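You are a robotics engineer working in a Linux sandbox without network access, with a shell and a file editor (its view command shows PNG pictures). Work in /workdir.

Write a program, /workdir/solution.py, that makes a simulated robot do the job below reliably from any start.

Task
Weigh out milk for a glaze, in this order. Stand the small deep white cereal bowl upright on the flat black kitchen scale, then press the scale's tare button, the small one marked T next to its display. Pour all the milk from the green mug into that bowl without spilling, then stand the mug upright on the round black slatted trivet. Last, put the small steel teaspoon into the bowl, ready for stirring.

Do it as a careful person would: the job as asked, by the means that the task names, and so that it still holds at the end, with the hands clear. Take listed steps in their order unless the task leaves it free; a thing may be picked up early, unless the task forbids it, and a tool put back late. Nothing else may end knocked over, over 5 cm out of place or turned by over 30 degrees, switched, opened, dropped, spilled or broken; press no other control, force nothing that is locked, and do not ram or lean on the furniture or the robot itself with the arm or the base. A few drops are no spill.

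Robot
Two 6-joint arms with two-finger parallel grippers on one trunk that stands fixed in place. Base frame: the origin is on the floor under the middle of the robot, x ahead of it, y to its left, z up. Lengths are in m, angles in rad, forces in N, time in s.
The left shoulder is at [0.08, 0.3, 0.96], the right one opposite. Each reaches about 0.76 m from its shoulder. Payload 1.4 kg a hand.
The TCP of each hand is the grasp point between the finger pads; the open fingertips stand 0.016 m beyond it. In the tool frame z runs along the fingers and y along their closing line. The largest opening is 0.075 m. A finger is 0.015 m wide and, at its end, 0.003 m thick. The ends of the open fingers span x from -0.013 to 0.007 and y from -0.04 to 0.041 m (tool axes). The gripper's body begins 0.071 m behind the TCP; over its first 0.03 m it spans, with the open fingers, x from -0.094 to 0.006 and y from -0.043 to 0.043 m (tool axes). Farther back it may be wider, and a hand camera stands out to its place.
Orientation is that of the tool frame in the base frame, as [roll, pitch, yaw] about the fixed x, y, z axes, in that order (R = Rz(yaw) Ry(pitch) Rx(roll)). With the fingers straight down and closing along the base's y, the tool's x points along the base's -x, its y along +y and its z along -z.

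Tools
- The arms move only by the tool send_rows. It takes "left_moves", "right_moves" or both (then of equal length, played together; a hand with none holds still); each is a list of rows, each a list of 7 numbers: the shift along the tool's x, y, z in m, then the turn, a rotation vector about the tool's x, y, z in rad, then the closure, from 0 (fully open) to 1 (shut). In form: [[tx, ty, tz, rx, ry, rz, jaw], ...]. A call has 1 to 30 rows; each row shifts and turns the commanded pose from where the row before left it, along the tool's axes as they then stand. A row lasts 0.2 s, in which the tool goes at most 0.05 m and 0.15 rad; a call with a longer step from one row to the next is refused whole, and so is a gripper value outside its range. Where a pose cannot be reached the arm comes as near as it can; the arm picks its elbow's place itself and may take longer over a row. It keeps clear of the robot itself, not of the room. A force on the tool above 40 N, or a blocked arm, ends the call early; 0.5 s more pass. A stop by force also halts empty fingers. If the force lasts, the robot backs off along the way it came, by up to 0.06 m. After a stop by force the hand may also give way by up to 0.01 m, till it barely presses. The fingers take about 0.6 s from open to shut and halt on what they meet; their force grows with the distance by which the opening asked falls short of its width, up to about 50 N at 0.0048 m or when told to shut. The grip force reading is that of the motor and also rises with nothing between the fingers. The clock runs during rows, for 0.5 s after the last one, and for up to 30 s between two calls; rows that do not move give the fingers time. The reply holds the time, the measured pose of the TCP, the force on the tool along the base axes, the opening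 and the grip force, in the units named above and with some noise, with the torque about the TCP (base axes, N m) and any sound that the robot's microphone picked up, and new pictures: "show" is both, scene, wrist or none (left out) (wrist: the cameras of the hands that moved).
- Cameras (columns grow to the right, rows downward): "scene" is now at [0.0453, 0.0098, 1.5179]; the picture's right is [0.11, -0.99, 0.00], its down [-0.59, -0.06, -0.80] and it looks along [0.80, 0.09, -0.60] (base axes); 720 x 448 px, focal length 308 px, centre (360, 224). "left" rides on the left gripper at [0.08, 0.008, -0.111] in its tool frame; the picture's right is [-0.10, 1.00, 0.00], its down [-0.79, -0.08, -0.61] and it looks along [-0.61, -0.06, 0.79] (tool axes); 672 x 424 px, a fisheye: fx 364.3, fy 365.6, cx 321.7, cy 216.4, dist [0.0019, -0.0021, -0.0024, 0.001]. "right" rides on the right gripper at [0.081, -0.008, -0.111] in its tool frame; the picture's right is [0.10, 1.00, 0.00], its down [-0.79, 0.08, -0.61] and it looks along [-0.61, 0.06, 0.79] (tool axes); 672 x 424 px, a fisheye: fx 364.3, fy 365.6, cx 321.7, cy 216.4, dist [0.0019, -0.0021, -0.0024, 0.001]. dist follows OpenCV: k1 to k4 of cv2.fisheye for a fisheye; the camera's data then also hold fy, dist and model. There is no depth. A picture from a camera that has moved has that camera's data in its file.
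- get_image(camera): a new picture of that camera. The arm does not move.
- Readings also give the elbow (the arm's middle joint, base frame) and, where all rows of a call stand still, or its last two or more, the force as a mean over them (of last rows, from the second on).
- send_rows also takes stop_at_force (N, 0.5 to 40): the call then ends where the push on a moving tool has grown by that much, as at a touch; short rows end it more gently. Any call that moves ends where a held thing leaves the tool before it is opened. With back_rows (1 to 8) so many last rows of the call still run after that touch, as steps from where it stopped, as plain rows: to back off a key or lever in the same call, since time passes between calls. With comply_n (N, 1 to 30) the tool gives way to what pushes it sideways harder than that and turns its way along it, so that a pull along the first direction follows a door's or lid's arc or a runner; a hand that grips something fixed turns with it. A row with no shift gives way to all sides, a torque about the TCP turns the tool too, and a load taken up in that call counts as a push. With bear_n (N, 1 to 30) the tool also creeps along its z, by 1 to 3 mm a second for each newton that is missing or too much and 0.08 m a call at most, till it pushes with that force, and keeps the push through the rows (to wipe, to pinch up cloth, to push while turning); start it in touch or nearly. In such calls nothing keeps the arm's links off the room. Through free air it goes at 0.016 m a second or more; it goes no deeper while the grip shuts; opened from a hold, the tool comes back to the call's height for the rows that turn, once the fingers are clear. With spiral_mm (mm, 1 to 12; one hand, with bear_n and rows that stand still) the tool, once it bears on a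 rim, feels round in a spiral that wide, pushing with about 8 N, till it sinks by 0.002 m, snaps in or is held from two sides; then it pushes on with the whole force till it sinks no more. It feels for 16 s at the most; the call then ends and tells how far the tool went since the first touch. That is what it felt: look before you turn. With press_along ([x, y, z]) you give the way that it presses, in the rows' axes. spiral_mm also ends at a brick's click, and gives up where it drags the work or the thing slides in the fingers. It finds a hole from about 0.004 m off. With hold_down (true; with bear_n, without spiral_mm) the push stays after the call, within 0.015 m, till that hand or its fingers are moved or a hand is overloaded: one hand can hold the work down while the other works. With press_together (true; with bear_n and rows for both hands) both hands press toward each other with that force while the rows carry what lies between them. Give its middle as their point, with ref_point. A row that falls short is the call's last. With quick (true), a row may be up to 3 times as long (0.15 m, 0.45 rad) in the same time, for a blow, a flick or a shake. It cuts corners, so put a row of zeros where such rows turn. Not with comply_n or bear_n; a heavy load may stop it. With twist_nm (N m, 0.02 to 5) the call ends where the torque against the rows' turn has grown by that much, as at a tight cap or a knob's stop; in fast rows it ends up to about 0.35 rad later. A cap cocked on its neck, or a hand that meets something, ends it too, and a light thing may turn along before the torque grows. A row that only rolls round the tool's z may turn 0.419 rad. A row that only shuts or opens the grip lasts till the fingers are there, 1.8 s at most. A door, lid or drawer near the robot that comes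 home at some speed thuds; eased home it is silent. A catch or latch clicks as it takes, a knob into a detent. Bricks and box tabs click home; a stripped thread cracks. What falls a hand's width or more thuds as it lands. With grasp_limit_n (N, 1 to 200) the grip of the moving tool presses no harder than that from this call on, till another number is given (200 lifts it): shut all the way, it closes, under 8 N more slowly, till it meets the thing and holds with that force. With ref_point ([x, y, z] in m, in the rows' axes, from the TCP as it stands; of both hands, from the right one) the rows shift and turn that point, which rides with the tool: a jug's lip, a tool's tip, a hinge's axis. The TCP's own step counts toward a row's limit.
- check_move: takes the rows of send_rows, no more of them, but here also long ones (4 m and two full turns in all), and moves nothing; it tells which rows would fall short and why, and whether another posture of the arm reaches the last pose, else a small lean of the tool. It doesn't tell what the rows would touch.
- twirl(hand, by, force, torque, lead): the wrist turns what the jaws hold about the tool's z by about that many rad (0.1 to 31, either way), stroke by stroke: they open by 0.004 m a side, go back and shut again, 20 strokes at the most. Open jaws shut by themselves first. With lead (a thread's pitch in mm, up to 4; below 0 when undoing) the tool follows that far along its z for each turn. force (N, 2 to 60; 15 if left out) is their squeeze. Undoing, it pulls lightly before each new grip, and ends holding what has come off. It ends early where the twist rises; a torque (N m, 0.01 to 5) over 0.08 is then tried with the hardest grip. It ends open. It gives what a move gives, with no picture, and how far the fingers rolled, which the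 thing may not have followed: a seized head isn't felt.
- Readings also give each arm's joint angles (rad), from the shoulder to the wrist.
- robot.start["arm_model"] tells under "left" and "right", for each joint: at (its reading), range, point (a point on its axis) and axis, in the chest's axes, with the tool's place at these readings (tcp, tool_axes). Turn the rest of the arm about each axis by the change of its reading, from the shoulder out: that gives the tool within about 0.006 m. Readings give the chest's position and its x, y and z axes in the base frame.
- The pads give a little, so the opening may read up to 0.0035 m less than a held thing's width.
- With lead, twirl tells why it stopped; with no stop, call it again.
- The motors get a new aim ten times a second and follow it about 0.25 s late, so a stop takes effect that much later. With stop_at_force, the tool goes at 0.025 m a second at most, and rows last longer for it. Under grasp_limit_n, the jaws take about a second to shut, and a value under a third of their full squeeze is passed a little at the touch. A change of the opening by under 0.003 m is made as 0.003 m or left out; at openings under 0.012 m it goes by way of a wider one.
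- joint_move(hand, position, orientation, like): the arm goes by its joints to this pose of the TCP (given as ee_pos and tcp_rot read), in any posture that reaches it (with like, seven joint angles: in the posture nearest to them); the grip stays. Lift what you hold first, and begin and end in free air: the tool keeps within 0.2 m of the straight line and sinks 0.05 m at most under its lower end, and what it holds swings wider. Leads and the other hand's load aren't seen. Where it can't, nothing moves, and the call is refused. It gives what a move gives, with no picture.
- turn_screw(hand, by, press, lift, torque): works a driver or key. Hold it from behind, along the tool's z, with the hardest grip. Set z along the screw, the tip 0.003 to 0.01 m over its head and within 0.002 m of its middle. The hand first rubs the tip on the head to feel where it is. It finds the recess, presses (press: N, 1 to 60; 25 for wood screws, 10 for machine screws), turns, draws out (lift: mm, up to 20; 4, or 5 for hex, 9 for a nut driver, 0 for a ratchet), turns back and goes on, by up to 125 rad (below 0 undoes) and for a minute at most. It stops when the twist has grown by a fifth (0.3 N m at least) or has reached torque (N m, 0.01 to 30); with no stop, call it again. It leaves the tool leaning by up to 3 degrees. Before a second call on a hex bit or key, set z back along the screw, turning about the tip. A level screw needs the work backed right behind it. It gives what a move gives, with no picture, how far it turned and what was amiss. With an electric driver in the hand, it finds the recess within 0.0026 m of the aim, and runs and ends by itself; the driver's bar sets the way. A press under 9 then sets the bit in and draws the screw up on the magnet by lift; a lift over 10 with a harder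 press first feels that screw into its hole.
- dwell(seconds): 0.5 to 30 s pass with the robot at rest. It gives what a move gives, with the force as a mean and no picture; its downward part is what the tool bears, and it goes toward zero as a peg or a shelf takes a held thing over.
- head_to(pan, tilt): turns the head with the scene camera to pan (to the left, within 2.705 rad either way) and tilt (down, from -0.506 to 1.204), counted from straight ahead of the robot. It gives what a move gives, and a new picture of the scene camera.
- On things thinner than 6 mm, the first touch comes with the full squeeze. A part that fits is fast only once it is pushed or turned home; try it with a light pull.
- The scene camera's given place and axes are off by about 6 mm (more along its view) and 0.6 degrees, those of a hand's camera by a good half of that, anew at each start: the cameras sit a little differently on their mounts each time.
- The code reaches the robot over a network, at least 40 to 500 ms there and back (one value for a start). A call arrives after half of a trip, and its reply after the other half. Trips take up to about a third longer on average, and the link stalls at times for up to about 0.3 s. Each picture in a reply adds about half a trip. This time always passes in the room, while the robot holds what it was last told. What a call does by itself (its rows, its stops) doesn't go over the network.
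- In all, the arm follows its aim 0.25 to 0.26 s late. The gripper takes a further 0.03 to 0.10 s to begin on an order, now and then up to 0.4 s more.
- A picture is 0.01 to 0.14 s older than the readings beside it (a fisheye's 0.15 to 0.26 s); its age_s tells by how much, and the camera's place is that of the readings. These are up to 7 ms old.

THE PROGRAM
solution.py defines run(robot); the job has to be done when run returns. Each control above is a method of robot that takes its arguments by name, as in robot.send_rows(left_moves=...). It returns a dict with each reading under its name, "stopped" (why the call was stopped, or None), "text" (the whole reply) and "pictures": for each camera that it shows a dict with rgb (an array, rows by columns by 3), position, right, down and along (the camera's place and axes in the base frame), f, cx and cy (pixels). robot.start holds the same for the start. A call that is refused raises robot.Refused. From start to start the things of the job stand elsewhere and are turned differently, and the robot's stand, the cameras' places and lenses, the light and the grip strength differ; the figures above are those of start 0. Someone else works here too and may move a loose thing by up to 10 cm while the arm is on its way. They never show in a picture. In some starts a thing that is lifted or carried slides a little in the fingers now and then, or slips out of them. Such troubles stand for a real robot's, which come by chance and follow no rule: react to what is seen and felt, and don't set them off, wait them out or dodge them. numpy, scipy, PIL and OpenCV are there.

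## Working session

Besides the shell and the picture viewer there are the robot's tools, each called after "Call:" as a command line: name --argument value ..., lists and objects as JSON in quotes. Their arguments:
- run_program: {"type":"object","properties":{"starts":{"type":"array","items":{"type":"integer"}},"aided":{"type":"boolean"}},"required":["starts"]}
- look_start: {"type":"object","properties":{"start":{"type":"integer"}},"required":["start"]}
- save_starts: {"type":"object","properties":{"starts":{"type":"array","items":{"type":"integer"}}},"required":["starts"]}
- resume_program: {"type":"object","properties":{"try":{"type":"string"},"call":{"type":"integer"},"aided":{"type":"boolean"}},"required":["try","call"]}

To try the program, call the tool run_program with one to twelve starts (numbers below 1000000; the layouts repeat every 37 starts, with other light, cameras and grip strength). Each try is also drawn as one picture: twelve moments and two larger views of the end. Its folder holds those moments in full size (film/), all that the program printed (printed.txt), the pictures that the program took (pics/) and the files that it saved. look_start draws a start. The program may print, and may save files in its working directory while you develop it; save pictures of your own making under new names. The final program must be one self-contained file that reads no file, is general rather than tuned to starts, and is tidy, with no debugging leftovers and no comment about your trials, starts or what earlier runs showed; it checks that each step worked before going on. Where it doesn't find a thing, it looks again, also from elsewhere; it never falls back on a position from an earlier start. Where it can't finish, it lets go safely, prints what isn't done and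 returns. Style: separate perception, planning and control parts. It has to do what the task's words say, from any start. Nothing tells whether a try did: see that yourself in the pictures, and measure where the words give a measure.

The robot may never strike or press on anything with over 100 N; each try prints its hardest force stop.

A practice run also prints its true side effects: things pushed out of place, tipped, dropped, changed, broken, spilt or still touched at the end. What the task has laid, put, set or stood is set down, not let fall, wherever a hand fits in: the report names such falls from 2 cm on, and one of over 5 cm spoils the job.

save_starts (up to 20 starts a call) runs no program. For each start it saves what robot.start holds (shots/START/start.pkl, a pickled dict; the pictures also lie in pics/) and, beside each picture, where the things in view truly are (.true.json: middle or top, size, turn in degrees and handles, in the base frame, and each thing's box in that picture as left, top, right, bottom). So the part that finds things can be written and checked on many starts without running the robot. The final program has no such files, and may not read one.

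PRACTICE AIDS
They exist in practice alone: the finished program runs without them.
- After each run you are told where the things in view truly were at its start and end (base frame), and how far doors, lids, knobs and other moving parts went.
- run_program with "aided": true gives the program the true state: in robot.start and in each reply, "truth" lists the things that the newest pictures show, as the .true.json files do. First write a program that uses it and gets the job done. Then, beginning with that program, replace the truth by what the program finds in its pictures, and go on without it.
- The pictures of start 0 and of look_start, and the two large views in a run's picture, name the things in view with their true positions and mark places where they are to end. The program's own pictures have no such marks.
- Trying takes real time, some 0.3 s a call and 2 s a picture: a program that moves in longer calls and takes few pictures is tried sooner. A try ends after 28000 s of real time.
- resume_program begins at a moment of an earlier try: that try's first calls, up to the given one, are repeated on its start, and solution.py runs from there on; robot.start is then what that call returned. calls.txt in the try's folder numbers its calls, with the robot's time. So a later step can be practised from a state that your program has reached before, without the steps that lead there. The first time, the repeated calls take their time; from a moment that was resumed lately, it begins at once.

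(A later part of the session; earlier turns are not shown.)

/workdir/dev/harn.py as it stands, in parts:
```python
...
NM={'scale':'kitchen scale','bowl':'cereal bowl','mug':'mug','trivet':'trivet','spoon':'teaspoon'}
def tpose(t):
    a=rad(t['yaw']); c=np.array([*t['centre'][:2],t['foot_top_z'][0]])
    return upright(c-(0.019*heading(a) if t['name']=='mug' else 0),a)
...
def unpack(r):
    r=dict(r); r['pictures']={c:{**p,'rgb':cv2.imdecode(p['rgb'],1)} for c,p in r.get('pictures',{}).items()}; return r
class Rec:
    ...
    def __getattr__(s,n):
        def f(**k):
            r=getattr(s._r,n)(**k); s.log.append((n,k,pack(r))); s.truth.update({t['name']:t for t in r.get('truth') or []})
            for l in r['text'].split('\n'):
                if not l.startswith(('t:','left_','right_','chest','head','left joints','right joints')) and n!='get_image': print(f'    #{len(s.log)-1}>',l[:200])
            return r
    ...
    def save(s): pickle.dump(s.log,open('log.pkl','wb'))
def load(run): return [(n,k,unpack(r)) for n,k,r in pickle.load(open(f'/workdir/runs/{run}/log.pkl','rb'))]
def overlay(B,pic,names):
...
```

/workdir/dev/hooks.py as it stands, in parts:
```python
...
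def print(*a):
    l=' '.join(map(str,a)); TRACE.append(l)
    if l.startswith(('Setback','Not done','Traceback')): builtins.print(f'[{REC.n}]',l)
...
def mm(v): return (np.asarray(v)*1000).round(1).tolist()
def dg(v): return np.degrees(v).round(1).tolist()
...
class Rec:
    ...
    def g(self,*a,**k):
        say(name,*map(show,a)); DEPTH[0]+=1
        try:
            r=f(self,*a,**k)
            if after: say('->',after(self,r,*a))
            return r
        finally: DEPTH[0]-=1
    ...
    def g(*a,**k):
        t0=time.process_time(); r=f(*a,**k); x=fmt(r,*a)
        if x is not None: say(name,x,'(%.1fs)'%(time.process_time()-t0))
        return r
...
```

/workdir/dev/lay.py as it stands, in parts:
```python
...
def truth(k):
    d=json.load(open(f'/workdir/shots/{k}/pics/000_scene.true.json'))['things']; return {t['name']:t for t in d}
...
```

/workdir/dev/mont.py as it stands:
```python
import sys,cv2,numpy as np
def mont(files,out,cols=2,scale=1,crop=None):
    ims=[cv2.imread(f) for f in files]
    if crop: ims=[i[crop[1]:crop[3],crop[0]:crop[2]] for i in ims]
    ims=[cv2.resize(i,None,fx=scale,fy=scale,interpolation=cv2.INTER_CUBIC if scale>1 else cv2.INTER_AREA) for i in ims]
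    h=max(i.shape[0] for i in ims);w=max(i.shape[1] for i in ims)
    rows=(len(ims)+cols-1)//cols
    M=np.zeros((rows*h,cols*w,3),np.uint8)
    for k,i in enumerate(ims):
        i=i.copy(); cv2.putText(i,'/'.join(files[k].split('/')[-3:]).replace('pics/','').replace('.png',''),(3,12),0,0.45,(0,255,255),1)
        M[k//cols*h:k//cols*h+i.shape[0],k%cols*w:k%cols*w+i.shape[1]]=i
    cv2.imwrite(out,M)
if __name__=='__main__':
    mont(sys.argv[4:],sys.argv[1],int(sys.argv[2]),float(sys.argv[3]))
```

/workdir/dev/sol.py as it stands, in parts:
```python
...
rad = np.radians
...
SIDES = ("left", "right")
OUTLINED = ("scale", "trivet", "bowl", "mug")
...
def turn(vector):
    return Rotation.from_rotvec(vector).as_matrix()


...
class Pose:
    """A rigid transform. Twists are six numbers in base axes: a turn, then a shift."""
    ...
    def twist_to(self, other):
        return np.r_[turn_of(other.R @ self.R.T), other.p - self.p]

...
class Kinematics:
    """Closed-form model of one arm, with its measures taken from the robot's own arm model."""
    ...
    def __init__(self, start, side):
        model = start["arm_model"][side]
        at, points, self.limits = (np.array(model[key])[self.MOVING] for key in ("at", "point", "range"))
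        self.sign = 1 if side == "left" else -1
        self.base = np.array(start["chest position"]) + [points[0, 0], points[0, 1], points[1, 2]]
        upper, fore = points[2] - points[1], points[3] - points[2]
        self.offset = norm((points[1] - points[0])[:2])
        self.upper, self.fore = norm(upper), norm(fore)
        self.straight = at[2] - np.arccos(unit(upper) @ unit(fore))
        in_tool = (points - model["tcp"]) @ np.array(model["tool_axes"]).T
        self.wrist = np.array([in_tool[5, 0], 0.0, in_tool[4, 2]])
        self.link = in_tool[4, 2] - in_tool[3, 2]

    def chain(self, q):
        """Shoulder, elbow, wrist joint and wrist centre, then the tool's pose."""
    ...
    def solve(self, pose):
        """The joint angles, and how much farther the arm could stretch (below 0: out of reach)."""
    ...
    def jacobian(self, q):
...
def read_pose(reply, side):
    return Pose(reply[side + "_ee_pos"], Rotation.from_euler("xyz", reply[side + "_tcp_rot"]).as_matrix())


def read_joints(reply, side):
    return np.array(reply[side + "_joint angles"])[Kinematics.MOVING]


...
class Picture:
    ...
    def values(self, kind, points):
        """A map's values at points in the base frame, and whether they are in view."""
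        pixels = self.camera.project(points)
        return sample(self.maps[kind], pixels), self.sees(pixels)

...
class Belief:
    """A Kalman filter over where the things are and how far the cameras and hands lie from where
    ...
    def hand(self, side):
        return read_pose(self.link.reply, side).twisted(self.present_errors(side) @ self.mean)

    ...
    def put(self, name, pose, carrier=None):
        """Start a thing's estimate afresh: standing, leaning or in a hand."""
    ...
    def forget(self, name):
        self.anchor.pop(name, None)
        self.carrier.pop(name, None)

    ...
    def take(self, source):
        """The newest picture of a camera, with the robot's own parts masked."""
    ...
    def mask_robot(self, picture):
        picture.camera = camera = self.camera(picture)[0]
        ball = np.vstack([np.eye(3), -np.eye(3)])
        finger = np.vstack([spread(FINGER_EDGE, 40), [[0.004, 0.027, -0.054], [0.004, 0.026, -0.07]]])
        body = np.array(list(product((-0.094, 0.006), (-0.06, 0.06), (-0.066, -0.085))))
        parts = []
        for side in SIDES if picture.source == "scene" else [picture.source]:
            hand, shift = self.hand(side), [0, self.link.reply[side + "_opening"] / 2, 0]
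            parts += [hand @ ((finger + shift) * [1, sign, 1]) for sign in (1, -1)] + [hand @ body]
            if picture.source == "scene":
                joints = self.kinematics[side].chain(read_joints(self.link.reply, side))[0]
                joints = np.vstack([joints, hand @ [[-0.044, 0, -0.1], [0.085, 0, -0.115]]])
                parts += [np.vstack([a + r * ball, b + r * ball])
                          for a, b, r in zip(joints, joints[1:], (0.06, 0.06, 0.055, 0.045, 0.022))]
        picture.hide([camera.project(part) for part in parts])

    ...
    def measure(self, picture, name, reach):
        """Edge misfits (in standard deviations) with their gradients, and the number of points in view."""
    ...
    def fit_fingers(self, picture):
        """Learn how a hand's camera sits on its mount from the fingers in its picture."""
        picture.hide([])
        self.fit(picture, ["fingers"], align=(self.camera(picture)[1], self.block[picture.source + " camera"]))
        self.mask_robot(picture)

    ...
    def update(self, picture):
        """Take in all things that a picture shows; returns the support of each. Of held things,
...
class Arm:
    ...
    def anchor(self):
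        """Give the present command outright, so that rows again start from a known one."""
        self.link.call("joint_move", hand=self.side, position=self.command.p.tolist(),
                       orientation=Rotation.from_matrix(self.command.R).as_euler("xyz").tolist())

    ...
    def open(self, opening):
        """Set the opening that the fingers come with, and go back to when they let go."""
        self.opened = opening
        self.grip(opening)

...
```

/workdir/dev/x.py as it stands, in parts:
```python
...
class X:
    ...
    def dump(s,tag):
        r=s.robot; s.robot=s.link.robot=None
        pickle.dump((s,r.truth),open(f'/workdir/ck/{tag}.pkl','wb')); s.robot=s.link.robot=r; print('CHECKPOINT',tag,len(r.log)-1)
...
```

```bash
cd /workdir; sed -n 1,60p runs/047_start62/trace.txt | cut -c1-260; python dev/mont.py /tmp/m.png 3 0.8 runs/047_start62/ov_007.jpg runs/047_start62/ov_010.jpg runs/047_start62/ov_014.jpg runs/047_start62/ov_02[1-9].jpg; ls runs/047_start62
```

```text
[  0     0] ===== begin
[  4     6] ===== stand_bowl
[  4     6] survey scale trivet bowl mug spoon
[  5     7]  scene {} | 
[  5     7]  locate scale True [676.6, 112.1, 880.0] -90.5 0.85 | scale [-3.4, 0.1] -0.5
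[  5     7]  locate trivet True [618.5, -218.8, 880.0] 158.7 1.00 | scale [-5.1, 2.2] -0.6 trivet [-14.5, 6.2]
[  5     7]  locate bowl True [698.1, 332.2, 880.0] -153.2 0.98 | scale [-7.8, 0.1] -0.5 bowl [-2.9, -0.8] trivet [-14.4, 4.3]
[  5     7]  locate mug True [575.7, -65.2, 880.0] 172.8 0.69 | scale [-8.1, 0.1] -0.5 bowl [-3.4, -0.7] mug [-8.3, 2.5] 73.8 trivet [-14.4, 4.0]
[  5     7]  locate spoon True [522.0, 157.6, 880.0] -83.0 0.28 | scale [-8.1, 0.1] -0.5 bowl [-3.4, -0.7] mug [-8.3, 2.5] 73.8 trivet [-14.4, 4.0] spoon [-7.0, 2.6] -1.0
[  5     7] view left scale 60
[  7    14]  left {'scale': 1.0, 'bowl': 1.0, 'mug': 0.9} hand [-11.8, 12.8, -19.1] 7.8 | scale [-4.8, 0.0] -0.9 bowl [0.9, 0.5] mug [-8.6, 2.2] 73.8 trivet [-15.1, 3.7] spoon [-7.0, 2.6] -1.0
[  7    14] view left bowl 65 -15 -50
[ 10    18]  left {'scale': 1.0, 'bowl': 0.98} hand [-6.0, -13.8, -0.3] 1.4 | scale [-16.9, -1.8] 0.2 bowl [-16.0, -0.7] mug [-17.1, -1.2] 73.8 trivet [-20.7, 0.3] spoon [-7.0, 2.6] -1.0
[ 10    18] plan_bowl_grasp pitch 49.4 (0.1s)
[ 10    18] reach_for left bowl [51.9, -44.8, 57.0] 0.036
[ 14    24]  left {'bowl': 0.12} hand [0.0, 0.0, 0.0] 0.0 | scale [-16.9, -1.8] 0.2 bowl [-16.0, -0.7] mug [-17.1, -1.2] 73.8 trivet [-20.7, 0.3] spoon [-7.0, 2.6] -1.0
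[ 14    24]  locate bowl False  | 
Setback: the bowl is not where it was.
[ 14    24] recover
[ 15    25]  withdraw left
[ 19    33]  survey
[ 20    34]   scene {'scale': 0.83, 'trivet': 0.98, 'bowl': 0.98, 'mug': 0.74} | scale [-17.2, -1.9] 0.1 bowl [-16.2, -0.9] mug [-17.3, -1.3] 73.8 trivet [-21.1, 0.4] spoon [-7.0, 2.6] -1.0
[ 20    34] ===== stand_bowl
[ 20    34] survey scale trivet bowl mug spoon
[ 21    36]  scene {'scale': 0.84, 'trivet': 0.98, 'bowl': 0.98, 'mug': 0.71} | scale [-17.4, -2.0] 0.1 bowl [-16.3, -1.1] mug [-17.5, -1.3] 73.8 trivet [-21.4, 0.4] spoon [-7.0, 2.6] -1.0
[ 21    36]  locate spoon True [511.4, 153.8, 880.0] -82.0 0.27 | scale [-17.4, -2.0] 0.1 bowl [-16.3, -1.1] mug [-17.5, -1.3] 73.8 trivet [-21.4, 0.4] spoon [-17.6, -1.2] 0.0
[ 21    36] view left scale 60
[ 23    40]  left {'scale': 1.0, 'bowl': 1.0, 'mug': 0.85} hand [-0.1, 0.1, 0.3] 0.3 | scale [-17.5, -2.3] 0.2 bowl [-16.5, -1.2] mug [-17.7, -1.8] 73.8 trivet [-21.5, -0.0] spoon [-17.6, -1.2] 0.0
[ 23    40] view left bowl 65 -15 -50
[ 26    44]  left {'scale': 1.0, 'bowl': 1.0} hand [0.8, -2.6, 0.1] 0.3 | scale [-19.2, -3.0] 0.3 bowl [-18.8, -1.9] mug [-18.9, -2.8] 73.8 trivet [-22.2, -0.9] spoon [-17.6, -1.2] 0.0
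[ 26    44] plan_bowl_grasp pitch 49.4 (0.1s)
[ 26    44] reach_for left bowl [68.1, -8.4, 57.0] 0.036
[ 30    51]  left {'scale': 0.95, 'bowl': 0.66, 'mug': 0.92} hand [9.8, -8.1, 16.6] 3.0 | scale [-17.3, -4.5] 0.1 bowl [-17.9, -3.2] mug [-17.0, -4.4] 73.8 trivet [-19.9, -2.8] spoon [-17.6, -1.2] 0.0
[ 33    55]  left {'scale': 0.07, 'bowl': 0.02} hand [0.0, 0.0, 0.0] 0.0 | scale [-17.3, -4.5] 0.1 bowl [-17.9, -3.2] mug [-17.0, -4.4] 73.8 trivet [-19.9, -2.8] spoon [-17.6, -1.2] 0.0
[ 33    55]  locate bowl False  | 
Setback: the bowl is not where it was.
[ 33    55] recover
[ 34    57]  withdraw left
[ 38    65]  survey
[ 39    66]   scene {'scale': 0.84, 'trivet': 0.98, 'bowl': 0.97, 'mug': 0.72} | scale [-17.4, -4.6] 0.1 bowl [-17.9, -3.4] mug [-17.1, -4.5] 73.8 trivet [-20.1, -2.8] spoon [-17.6, -1.2] 0.0
[ 39    66] ===== stand_bowl
[ 39    66] survey scale trivet bowl mug spoon
[ 40    68]  scene {'scale': 0.83, 'trivet': 0.98, 'bowl': 0.98, 'mug': 0.74} | scale [-17.5, -4.7] 0.1 bowl [-17.9, -3.5] mug [-17.2, -4.5] 73.8 trivet [-20.3, -2.8] spoon [-17.6, -1.2] 0.0
[ 40    68]  locate spoon True [510.2, 151.3, 880.0] -82.0 0.27 | scale [-17.5, -4.7] 0.1 bowl [-17.9, -3.5] mug [-17.2, -4.5] 73.8 trivet [-20.3, -2.8] spoon [-18.8, -3.7] 0.0
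[ 40    68] view left scale 60
[ 42    72]  left {'scale': 1.0, 'bowl': 1.0, 'mug': 0.87} hand [-1.5, 0.4, -4.6] 0.5 | scale [-17.2, -5.1] 0.1 bowl [-17.5, -4.0] mug [-17.1, -5.0] 73.8 trivet [-20.1, -3.3] spoon [-18.8, -3.7] 0.0
[ 42    72] view left bowl 65 -15 -50
[ 45    76]  left {'scale': 1.0, 'bowl': 0.97} hand [2.3, -1.1, 0.4] 0.4 | scale [-17.7, -5.7] 0.2 bowl [-18.3, -4.4] mug [-17.3, -5.7] 73.8 trivet [-20.2, -4.0] spoon [-18.8, -3.7] 0.0
[ 45    76] plan_bowl_grasp pitch 49.4 (0.1s)
[ 45    76] reach_for left bowl [68.0, -8.7, 57.0] 0.036
[ 49    83]  left {'scale': 1.0, 'bowl': 0.66} hand [0.5, -0.2, 7.5] 0.7 | scale [-17.3, -5.6] 0.1 bowl [-18.1, -4.3] mug [-17.0, -5.5] 73.8 trivet [-19.8, -3.9] spoon [-18.8, -3.7] 0.0
[ 51    86]  left {'scale': 0.05, 'bowl': 0.05} hand [0.0, 0.0, 0.0] 0.0 | scale [-17.3, -5.6] 0.1 bowl [-18.1, -4.3] mug [-17.0, -5.5] 73.8 trivet [-19.8, -3.9] spoon [-18.8, -3.7] 0.0
[ 51    86]  locate bowl False  | 
Setback: the bowl is not where it was.
[ 51    86] recover
[ 52    87]  withdraw left
[ 56    96]  survey
[ 57    97]   scene {'scale': 0.84, 'trivet': 0.98, 'bowl': 0.98, 'mug': 0.74} | scale [-17.4, -5.7] 0.1 bowl [-18.1, -4.4] mug [-17.1, -5.6] 73.8 trivet [-19.9, -3.9] spoon [-18.8, -3.7] 0.0
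[ 57    97] ===== stand_bowl
[ 57    97] survey scale trivet bowl mug spoon
calls.txt
ck_000_begin.pkl
ck_004_stand_bowl.pkl
ck_020_stand_bowl.pkl
ck_039_stand_bowl.pkl
ck_057_stand_bowl.pkl
ck_075_stand_bowl.pkl
film
film.png
log.pkl
ov_005.jpg
ov_007.jpg
ov_010.jpg
ov_014.jpg
ov_020.jpg
ov_021.jpg
ov_023.jpg
ov_026.jpg
ov_030.jpg
ov_033.jpg
ov_039.jpg
ov_040.jpg
ov_042.jpg
ov_045.jpg
ov_049.jpg
ov_051.jpg
ov_057.jpg
ov_058.jpg
ov_060.jpg
ov_063.jpg
ov_067.jpg
ov_069.jpg
ov_075.jpg
ov_076.jpg
ov_078.jpg
ov_081.jpg
ov_085.jpg
ov_087.jpg
ov_093.jpg
ov_094.jpg
pics
printed.txt
solution.py
trace.txt
```

View /tmp/m.png

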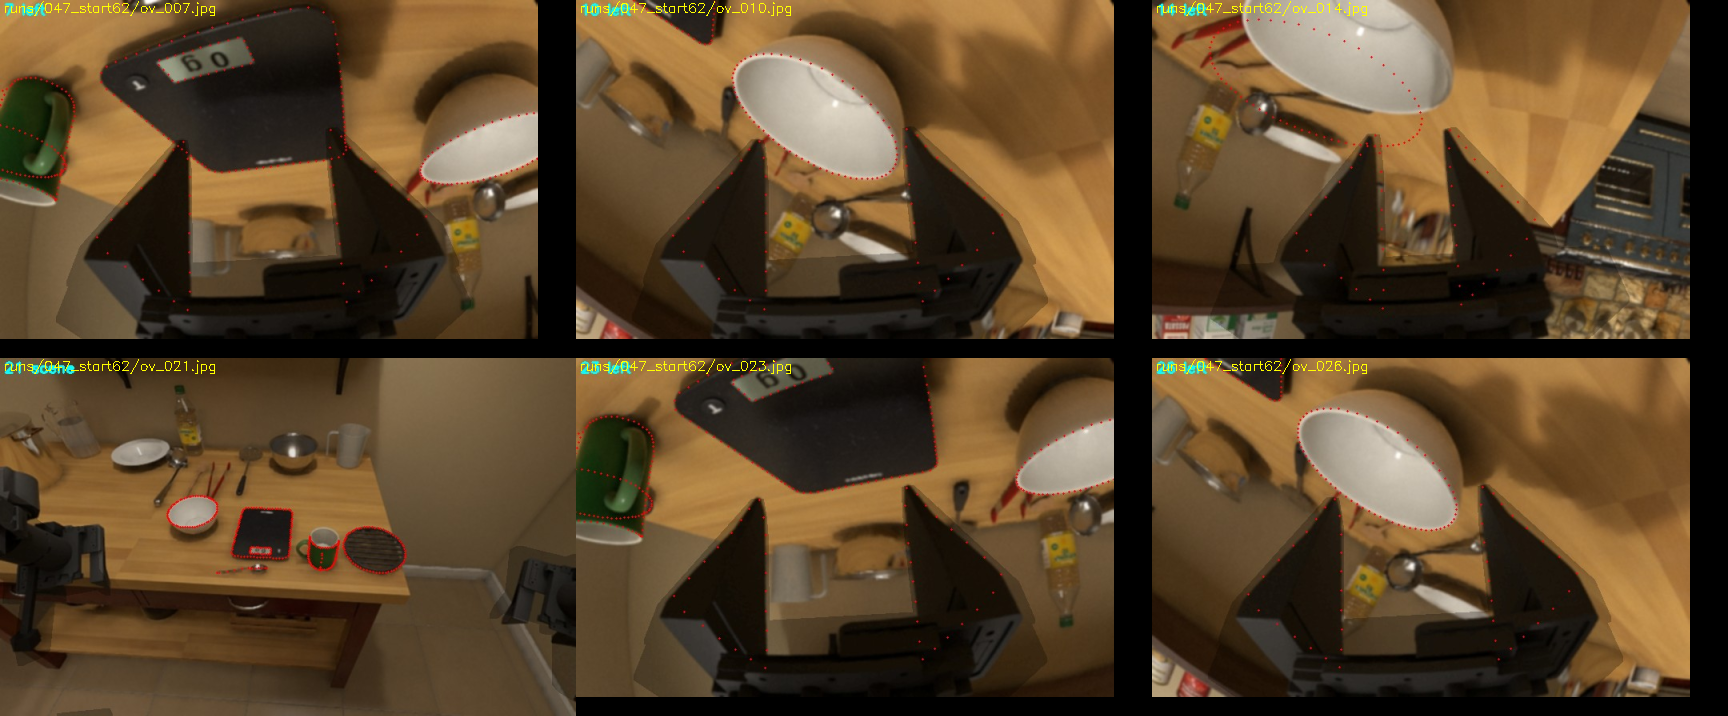

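```bash
cd /workdir/dev; cat > t_gain.py <<'E'
from harn import *
import sys,glob,os
class R: pass
out=[]
for pre in sys.argv[2:]:
  for d in sorted(glob.glob(f'/workdir/runs/{pre}*')):
    if not os.path.exists(d+'/log.pkl'): continue
    L=pickle.load(open(d+'/log.pkl','rb'))
    if 'arm_model' not in L[0][2] or L[0][2]['t']>0.1: continue
    link=R(); link.reply=dict(L[0][2]); B=Belief(link); B.DRIFT=np.array([0.03]*3+[0.008]*3); truth={}
    for s in SIDES:
        B.cov[B.block[s+' drift'],B.block[s+' drift']]=np.diag(B.DRIFT**2)
        b=B.block[s].start; B.cov[b+3:b+6,b+3:b+6]=np.eye(3)*0.05**2
    cmd={s:read_pose(L[0][2],s) for s in SIDES}; prev={s:read_joints(L[0][2],s) for s in SIDES}; way={s:np.zeros(6) for s in SIDES}
    for i,(n,k,r) in enumerate(L):
        if n=='refused': continue
        truth.update({t['name']:t for t in r.get('truth') or []})
        link.reply={**link.reply,**r}
        for s in SIDES:
            if n=='joint_move' and k['hand']==s: cmd[s]=Pose(k['position'],Rotation.from_euler('xyz',k['orientation']).as_matrix())
            for row in k.get(s+'_moves',[]): cmd[s]=cmd[s]@Pose(row[:3],turn(row[3:6]))
            if r.get('stopped'): cmd[s]=read_pose(r,s)
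            q=read_joints(link.reply,s); way[s]=np.clip(way[s]+(q-prev[s])/0.01,-1,1); prev[s]=q
        if n=='get_image' and k['camera'] in SIDES:
            side=k['camera']
            if link.reply[side+'_opening']<0.02 and link.reply[side+'_opening']>0.002: continue
            link.reply={**link.reply,**unpack(r)}
            for nm in OUTLINED:
                t=truth.get(NM[nm]); B.forget(nm)
                if t and t['foot_top_z'][0]<0.9 and t.get('tilt',0)<2:
                    B.put(nm,tpose(t)); b=B.block[nm]; B.cov[b,b]=np.eye(6)*1e-8
            pic=B.take(side)
            if link.reply[side+'_opening']>0.07: B.fit_fingers(pic)
            s=B.update(pic); good=[a for a,v in s.items() if v and v>.75]
            if not good: continue
            q=read_joints(link.reply,side); rp=read_pose(link.reply,side); tw=rp.twist_to(B.hand(side))
            parts=[B.measure(pic,g,3) for g in good]; m=np.concatenate([p[0] for p in parts]); H=np.vstack([p[1] for p in parts])[:,B.block[side+' drift']]
            w=0.2/(1+m**2); Lam=H.T@(H*w[:,None]); eta=Lam@tw+H.T@(w*m)
            out.append(dict(run=os.path.basename(d),side=side,i=i,q=q,R=rp.R,p=rp.p,tw=tw,Lam=Lam,eta=eta,good=good,way=way[side].copy(),lag=B.kinematics[side].solve(cmd[side])[0]-q,cam=B.mean[B.block[side+' camera']].copy()))
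pickle.dump(out,open(sys.argv[1],'wb'))
E
export OMP_NUM_THREADS=1; time (python t_gain.py /tmp/g1.pkl 043 045 047 033 036 & python t_gain.py /tmp/g2.pkl 046 042 041 040 039; wait); python -c "
import pickle
D=pickle.load(open('/tmp/g1.pkl','rb'))+pickle.load(open('/tmp/g2.pkl','rb')); print(len(D),len({(d['run'][4:],d['side']) for d in D}))"
```

```text
836 72
real	0m56.641s
user	1m31.004s
sys	0m1.104s
```

```bash
cd /workdir/dev; cat > t_gain3.py <<'E'
from harn import *
from scipy.optimize import minimize
import sys
D=pickle.load(open('/tmp/g1.pkl','rb'))+pickle.load(open('/tmp/g2.pkl','rb'))
L=pickle.load(open('/workdir/runs/046_start62/log.pkl','rb')); K={s:Kinematics(L[0][2],s) for s in SIDES}
by={}
for d in D: by.setdefault((d['run'][4:],d['side']),{}).setdefault(d['run'],[]).append(d)
G={k:max(v.values(),key=len) for k,v in by.items()}
G={k:[d for d in v if d['lag'][3]<rad(2.5)] for k,v in G.items()}; G={k:v for k,v in G.items() if len(v)>=4}
def feats(d):
    k=K[d['side']]; q=d['q']; J=k.jacobian(q); R=d['R']; joints,tool=k.chain(q)
    com=tool@[-.03,0,-.1]; Jc=J[3:]+np.cross(J[:3].T,com-tool.p).T; g=-Jc[2]
    F={}
    for j in range(6):
        F['off%d'%(j+1)]=J[:,[j]]
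        F['gain%d'%(j+1)]=J[:,[j]]*(q[j]-rad([0,45,50,45,90,0])[j])
        F['way%d'%(j+1)]=J[:,[j]]*d['way'][j]
        if j: F['flex%d'%(j+1)]=J[:,[j]]*g[j]; F['play%d'%(j+1)]=J[:,[j]]*np.tanh(g[j]/0.01)
    F['toolturn']=np.kron(np.eye(2),R)[:,:3]; F['toolshift']=np.kron(np.eye(2),R)[:,3:]
    F['baseshift']=np.eye(6)[:,3:]; F['basetilt']=np.vstack([np.eye(3)[:,:2],np.cross(np.eye(3)[:2],tool.p-k.base).T])
    return F
def prep(v):
    Ws,zs=[],[]
    for d in v:
        S=np.diag([.2]*3+[1]*3); lam,U=np.linalg.eigh(np.linalg.inv(S)@d['Lam']@np.linalg.inv(S)); keep=lam>1/0.02**2
        W=(np.sqrt(lam[keep])*U[:,keep]).T@S; z=(U[:,keep].T@np.linalg.inv(S)@d['eta'])/np.sqrt(lam[keep]); Ws.append(W); zs.append(z)
    Fs=[feats(d) for d in v]; A={n:np.vstack([W@F[n] for W,F in zip(Ws,Fs)]) for n in Fs[0]}
    C={n:a@a.T for n,a in A.items()}
    q=np.array([d['q'] for d in v]); kk=np.exp(-((q[:,None]-q)**2).sum(-1)/.6)+.02*np.eye(len(q))
    for n,sl in (('driftturn',slice(0,3)),('driftshift',slice(3,6))):
        C[n]=np.block([[kk[a,b]*Ws[a][:,sl]@Ws[b][:,sl].T for b in range(len(v))] for a in range(len(v))])
    z=np.concatenate(zs); C['noise']=np.eye(len(z))
    return z,C,A
P={k:prep(v) for k,v in G.items()}
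def fit(names,init,mean_free=()):
    def f(x):
        s2=np.exp(2*x); tot=0; g=np.zeros(len(x))
        for z,C,A in P.values():
            S=sum(s*C[n] for s,n in zip(s2,names))+0.2*np.eye(len(z)); Si=np.linalg.inv(S); a=Si@z
            tot+=.5*z@a+.5*np.linalg.slogdet(S)[1]; M=Si-np.outer(a,a)
            g+=np.array([s*np.sum(M*C[n]) for s,n in zip(s2,names)])
        return tot,g
    r=minimize(f,np.log(init),jac=True,method='L-BFGS-B',bounds=[(-9,2)]*len(names)); return r.fun,dict(zip(names,np.exp(r.x))),f(np.log(init))[0]
if __name__=='__main__':
    print(len(P))
    base={**{'off%d'%j:.022 for j in range(1,7)},'flex2':.04,'flex3':.04,'flex4':.04,'toolturn':.015,'toolshift':.003,'driftturn':.004,'driftshift':.0013,'noise':.9}
    def show(t,r): print(t,'%.0f (from %.0f)'%(r[0],r[2]),{k:round(float(v),4) for k,v in r[1].items() if v>3e-4},flush=True)
    show('base',fit(list(base),list(base.values())))
    for pre in ('gain','way','play','flex','base'):
        ex={n:.01 for n in next(iter(P.values()))[1] if n.startswith(pre) and n not in base}; m={**base,**ex}
        show(pre,fit(list(m),list(m.values())))
    m={**{n:.01 for n in next(iter(P.values()))[1]},**base}; show('all',fit(list(m),list(m.values())))
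E
OMP_NUM_THREADS=1 python t_gain3.py
```

```text
69
base 7667 (from 13625) {'off1': 0.0058, 'off2': 0.0096, 'off4': 0.0271, 'off5': 0.0182, 'off6': 0.0409, 'flex4': 0.0941, 'toolturn': 0.0022, 'toolshift': 0.0012, 'driftturn': 0.0056, 'driftshift': 0.0066, 'noise': 0.6266}
gain 7654 (from 12840) {'off1': 0.0057, 'off2': 0.0094, 'off4': 0.0287, 'off5': 0.0183, 'off6': 0.0408, 'flex4': 0.0617, 'toolturn': 0.0023, 'toolshift': 0.0013, 'driftturn': 0.0054, 'driftshift': 0.0066, 'noise': 0.617, 'gain4': 0.015}
way 7507 (from 12320) {'off1': 0.0061, 'off2': 0.0095, 'off4': 0.0272, 'off5': 0.0186, 'off6': 0.0407, 'flex4': 0.1013, 'toolturn': 0.0026, 'toolshift': 0.0016, 'driftturn': 0.005, 'driftshift': 0.0063, 'noise': 0.5513, 'way1': 0.0022, 'way2': 0.0019}
play 7667 (from 13583) {'off1': 0.0058, 'off2': 0.0022, 'off4': 0.0266, 'off5': 0.0183, 'off6': 0.0408, 'flex3': 0.0007, 'flex4': 0.0868, 'toolturn': 0.0021, 'driftturn': 0.0056, 'driftshift': 0.0067, 'noise': 0.6253, 'play2': 0.0097, 'play4': 0.0036}
flex 7667 (from 13624) {'off1': 0.0057, 'off2': 0.0096, 'off4': 0.0271, 'off5': 0.0182, 'off6': 0.0409, 'flex4': 0.094, 'toolturn': 0.0022, 'toolshift': 0.0012, 'driftturn': 0.0056, 'driftshift': 0.0066, 'noise': 0.6265, 'flex6': 0.0015}
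base 7620 (from 12681) {'off1': 0.0028, 'off2': 0.0056, 'off4': 0.0315, 'off5': 0.0165, 'off6': 0.0419, 'flex2': 0.0007, 'flex3': 0.0007, 'flex4': 0.0871, 'toolturn': 0.0019, 'driftturn': 0.0054, 'driftshift': 0.0063, 'noise': 0.6404, 'baseshift': 0.0042, 'basetilt': 0.0048}
all 7439 (from 11553) {'off1': 0.0037, 'way1': 0.0023, 'off2': 0.0037, 'way2': 0.0017, 'play2': 0.0032, 'gain3': 0.0083, 'flex3': 0.0006, 'off4': 0.0322, 'gain4': 0.0087, 'flex4': 0.0574, 'play4': 0.0042, 'off5': 0.0168, 'flex5': 0.0032, 'off6': 0.0415, 'flex6': 0.0063, 'toolturn': 0.0026, 'baseshift': 0.0044, 'basetilt': 0.0054, 'driftturn': 0.0045, 'driftshift': 0.0059, 'noise': 0.5671}
```

```bash
cd /workdir/dev; cat > t_gain4.py <<'E'
from t_gain3 import *
import t_gain3
m={'off1':.006,'off2':.01,'off3':.005,'off4':.03,'off5':.018,'off6':.04,'flex2':.01,'flex3':.01,'flex4':.09,'toolturn':.003,'toolshift':.002,'driftturn':.005,'driftshift':.002,'noise':.6}
def loo(v,m):
    z,C,A=prep(v); S=sum(s*s*C[n] for n,s in m.items())+.2*np.eye(len(z)); Si=np.linalg.inv(S); a=Si@z; out=[]; k=0
    for d in v:
        n=len(prep([d])[0]); b=slice(k,k+n); k+=n
        out.append(a[b]@np.linalg.solve(Si[b,b],a[b])/max(n,1))
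    return np.array(out)
for k,v in G.items():
    while len(v)>3:
        c=loo(v,m)
        if c.max()<12: break
        d=v.pop(int(np.argmax(c))); print(k,d['run'],d['i'],dg(d['q']),d['good'],'chi %.0f'%c.max(),dg(d['tw'][:3]),mm(d['tw'][3:]))
P.clear(); P.update({k:prep(v) for k,v in G.items()}); pickle.dump(G,open('/tmp/G.pkl','wb'))
def show(t,r): print(t,'%.0f (from %.0f)'%(r[0],r[2]),{k:round(float(v),4) for k,v in r[1].items() if v>3e-4},flush=True)
base={**{'off%d'%j:.022 for j in range(1,7)},'flex2':.04,'flex3':.04,'flex4':.04,'toolturn':.015,'toolshift':.003,'driftturn':.004,'driftshift':.0013,'noise':.9}
show('base',fit(list(base),list(base.values())))
for pre in ('gain','way','play','flex','base'):
    ex={n:.01 for n in next(iter(P.values()))[1] if n.startswith(pre) and n not in base}; m={**base,**ex}
    show(pre,fit(list(m),list(m.values())))
m={**{n:.01 for n in next(iter(P.values()))[1]},**base}; show('all',fit(list(m),list(m.values())))
E
OMP_NUM_THREADS=1 python t_gain4.py
```

```text
('start48', 'left') 045_start48 7 [10.3 39.2 54.7 48.  90.2  0.3] ['scale', 'trivet', 'bowl', 'mug'] chi 16 [-0.4 -0.9 -2.7] [ 1.2 -0.5 -2.4]
('start49', 'left') 047_start49 10 [-3.2 34.4 61.9 41.  74.2 33.2] ['bowl'] chi 1471 [ 1.1 -0.3 -1.5] [ 8.7 -1.8 15.3]
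('start55', 'left') 045_start55 47 [20.2 33.5 61.4 49.2 90.8 -1.1] ['scale', 'trivet', 'bowl', 'mug'] chi 12 [-1.5 -0.9  0.4] [-5.6 -0.7  1.2]
('start57', 'left') 046_start57 10 [-18.3  38.7  48.3  58.3  77.4  31.1] ['bowl'] chi 30 [ 0.2  2.3 -0.5] [ 2.8 -4.4  4.1]
('start62', 'left') 047_start62 14 [  2.5  40.7  52.9  53.3 122.2  68.5] ['bowl'] chi 56 [-1.5  0.   3.6] [ 8.9 -1.2  5.6]
('start62', 'left') 047_start62 30 [ -8.1  41.2  52.3  54.2  57.4 -78.4] ['scale', 'bowl', 'mug'] chi 52 [-2.9  5.8  3.7] [1.4 4.5 0.2]
('start62', 'left') 047_start62 49 [ -8.3  40.2  54.3  54.7  58.5 -79.5] ['scale', 'bowl'] chi 50 [-2.9  6.2  4. ] [ 0.7  4.4 -1.4]
('start62', 'left') 047_start62 85 [ -8.   38.7  56.   53.3  58.9 -79.2] ['scale', 'bowl'] chi 61 [-2.9  6.7  3.9] [ 0.1  4.4 -4.8]
('start62', 'left') 047_start62 67 [ -8.3  39.5  55.7  53.7  58.6 -79.3] ['scale', 'bowl'] chi 74 [-3.   7.2  4.1] [-1.3  4.4 -8.9]
('start36', 'right') 036_start36 73 [ 27.   55.5  44.1  44.6  92.7 -74.8] ['scale', 'bowl'] chi 25 [-0.9  0.1  1.7] [-0.8 -2.3 -6.9]
('start60', 'right') 046_start60 83 [  16.2    7.4  100.7   32.6   62.5 -101.8] ['scale', 'bowl', 'mug'] chi 13 [-2.8 -0.7  3.2] [ 2.  -0.2 -0.5]
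base 6317 (from 7282) {'off1': 0.0081, 'off2': 0.0228, 'off3': 0.031, 'off4': 0.0409, 'off5': 0.0197, 'off6': 0.0394, 'flex4': 0.0835, 'toolturn': 0.0026, 'toolshift': 0.0025, 'driftturn': 0.0051, 'driftshift': 0.0032, 'noise': 0.4795}
gain 6312 (from 7137) {'off1': 0.0081, 'off2': 0.0242, 'off3': 0.0334, 'off4': 0.0417, 'off5': 0.0197, 'off6': 0.0394, 'flex3': 0.0004, 'flex4': 0.0841, 'toolturn': 0.0025, 'toolshift': 0.0024, 'driftturn': 0.0051, 'driftshift': 0.0031, 'noise': 0.4879, 'gain1': 0.0048, 'gain2': 0.0054}
way 5837 (from 6863) {'off1': 0.0086, 'off2': 0.0241, 'off3': 0.036, 'off4': 0.0448, 'off5': 0.0202, 'off6': 0.039, 'flex4': 0.0914, 'toolturn': 0.0029, 'toolshift': 0.003, 'driftturn': 0.0047, 'driftshift': 0.0023, 'noise': 0.4095, 'way1': 0.0024, 'way2': 0.0003, 'way3': 0.0005, 'way5': 0.0003}
play 6316 (from 7311) {'off1': 0.0081, 'off2': 0.0152, 'off3': 0.0221, 'off4': 0.0408, 'off5': 0.0197, 'off6': 0.0394, 'flex2': 0.0004, 'flex3': 0.0025, 'flex4': 0.071, 'toolturn': 0.0026, 'toolshift': 0.0025, 'driftturn': 0.0051, 'driftshift': 0.0032, 'noise': 0.4795, 'play2': 0.017, 'play3': 0.0217, 'play4': 0.0042}
flex 6317 (from 7282) {'off1': 0.0081, 'off2': 0.0228, 'off3': 0.031, 'off4': 0.0409, 'off5': 0.0197, 'off6': 0.0394, 'flex4': 0.0835, 'toolturn': 0.0026, 'toolshift': 0.0025, 'driftturn': 0.0051, 'driftshift': 0.0032, 'noise': 0.4793, 'flex6': 0.0009}
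base 6067 (from 6675) {'off1': 0.0043, 'off4': 0.0353, 'off5': 0.0174, 'off6': 0.0414, 'flex4': 0.0821, 'toolturn': 0.0022, 'toolshift': 0.0022, 'driftturn': 0.0048, 'driftshift': 0.0027, 'noise': 0.5332, 'baseshift': 0.0049, 'basetilt': 0.0052}
all 5359 (from 6518) {'off1': 0.0052, 'way1': 0.0023, 'way2': 0.0005, 'flex2': 0.0079, 'way3': 0.0007, 'flex3': 0.0004, 'off4': 0.0352, 'way4': 0.0006, 'flex4': 0.0714, 'play4': 0.0046, 'off5': 0.0183, 'way5': 0.0008, 'flex5': 0.005, 'off6': 0.0413, 'flex6': 0.0085, 'toolturn': 0.0024, 'toolshift': 0.0026, 'baseshift': 0.0051, 'basetilt': 0.0044, 'driftturn': 0.004, 'driftshift': 0.0014, 'noise': 0.5276}
```

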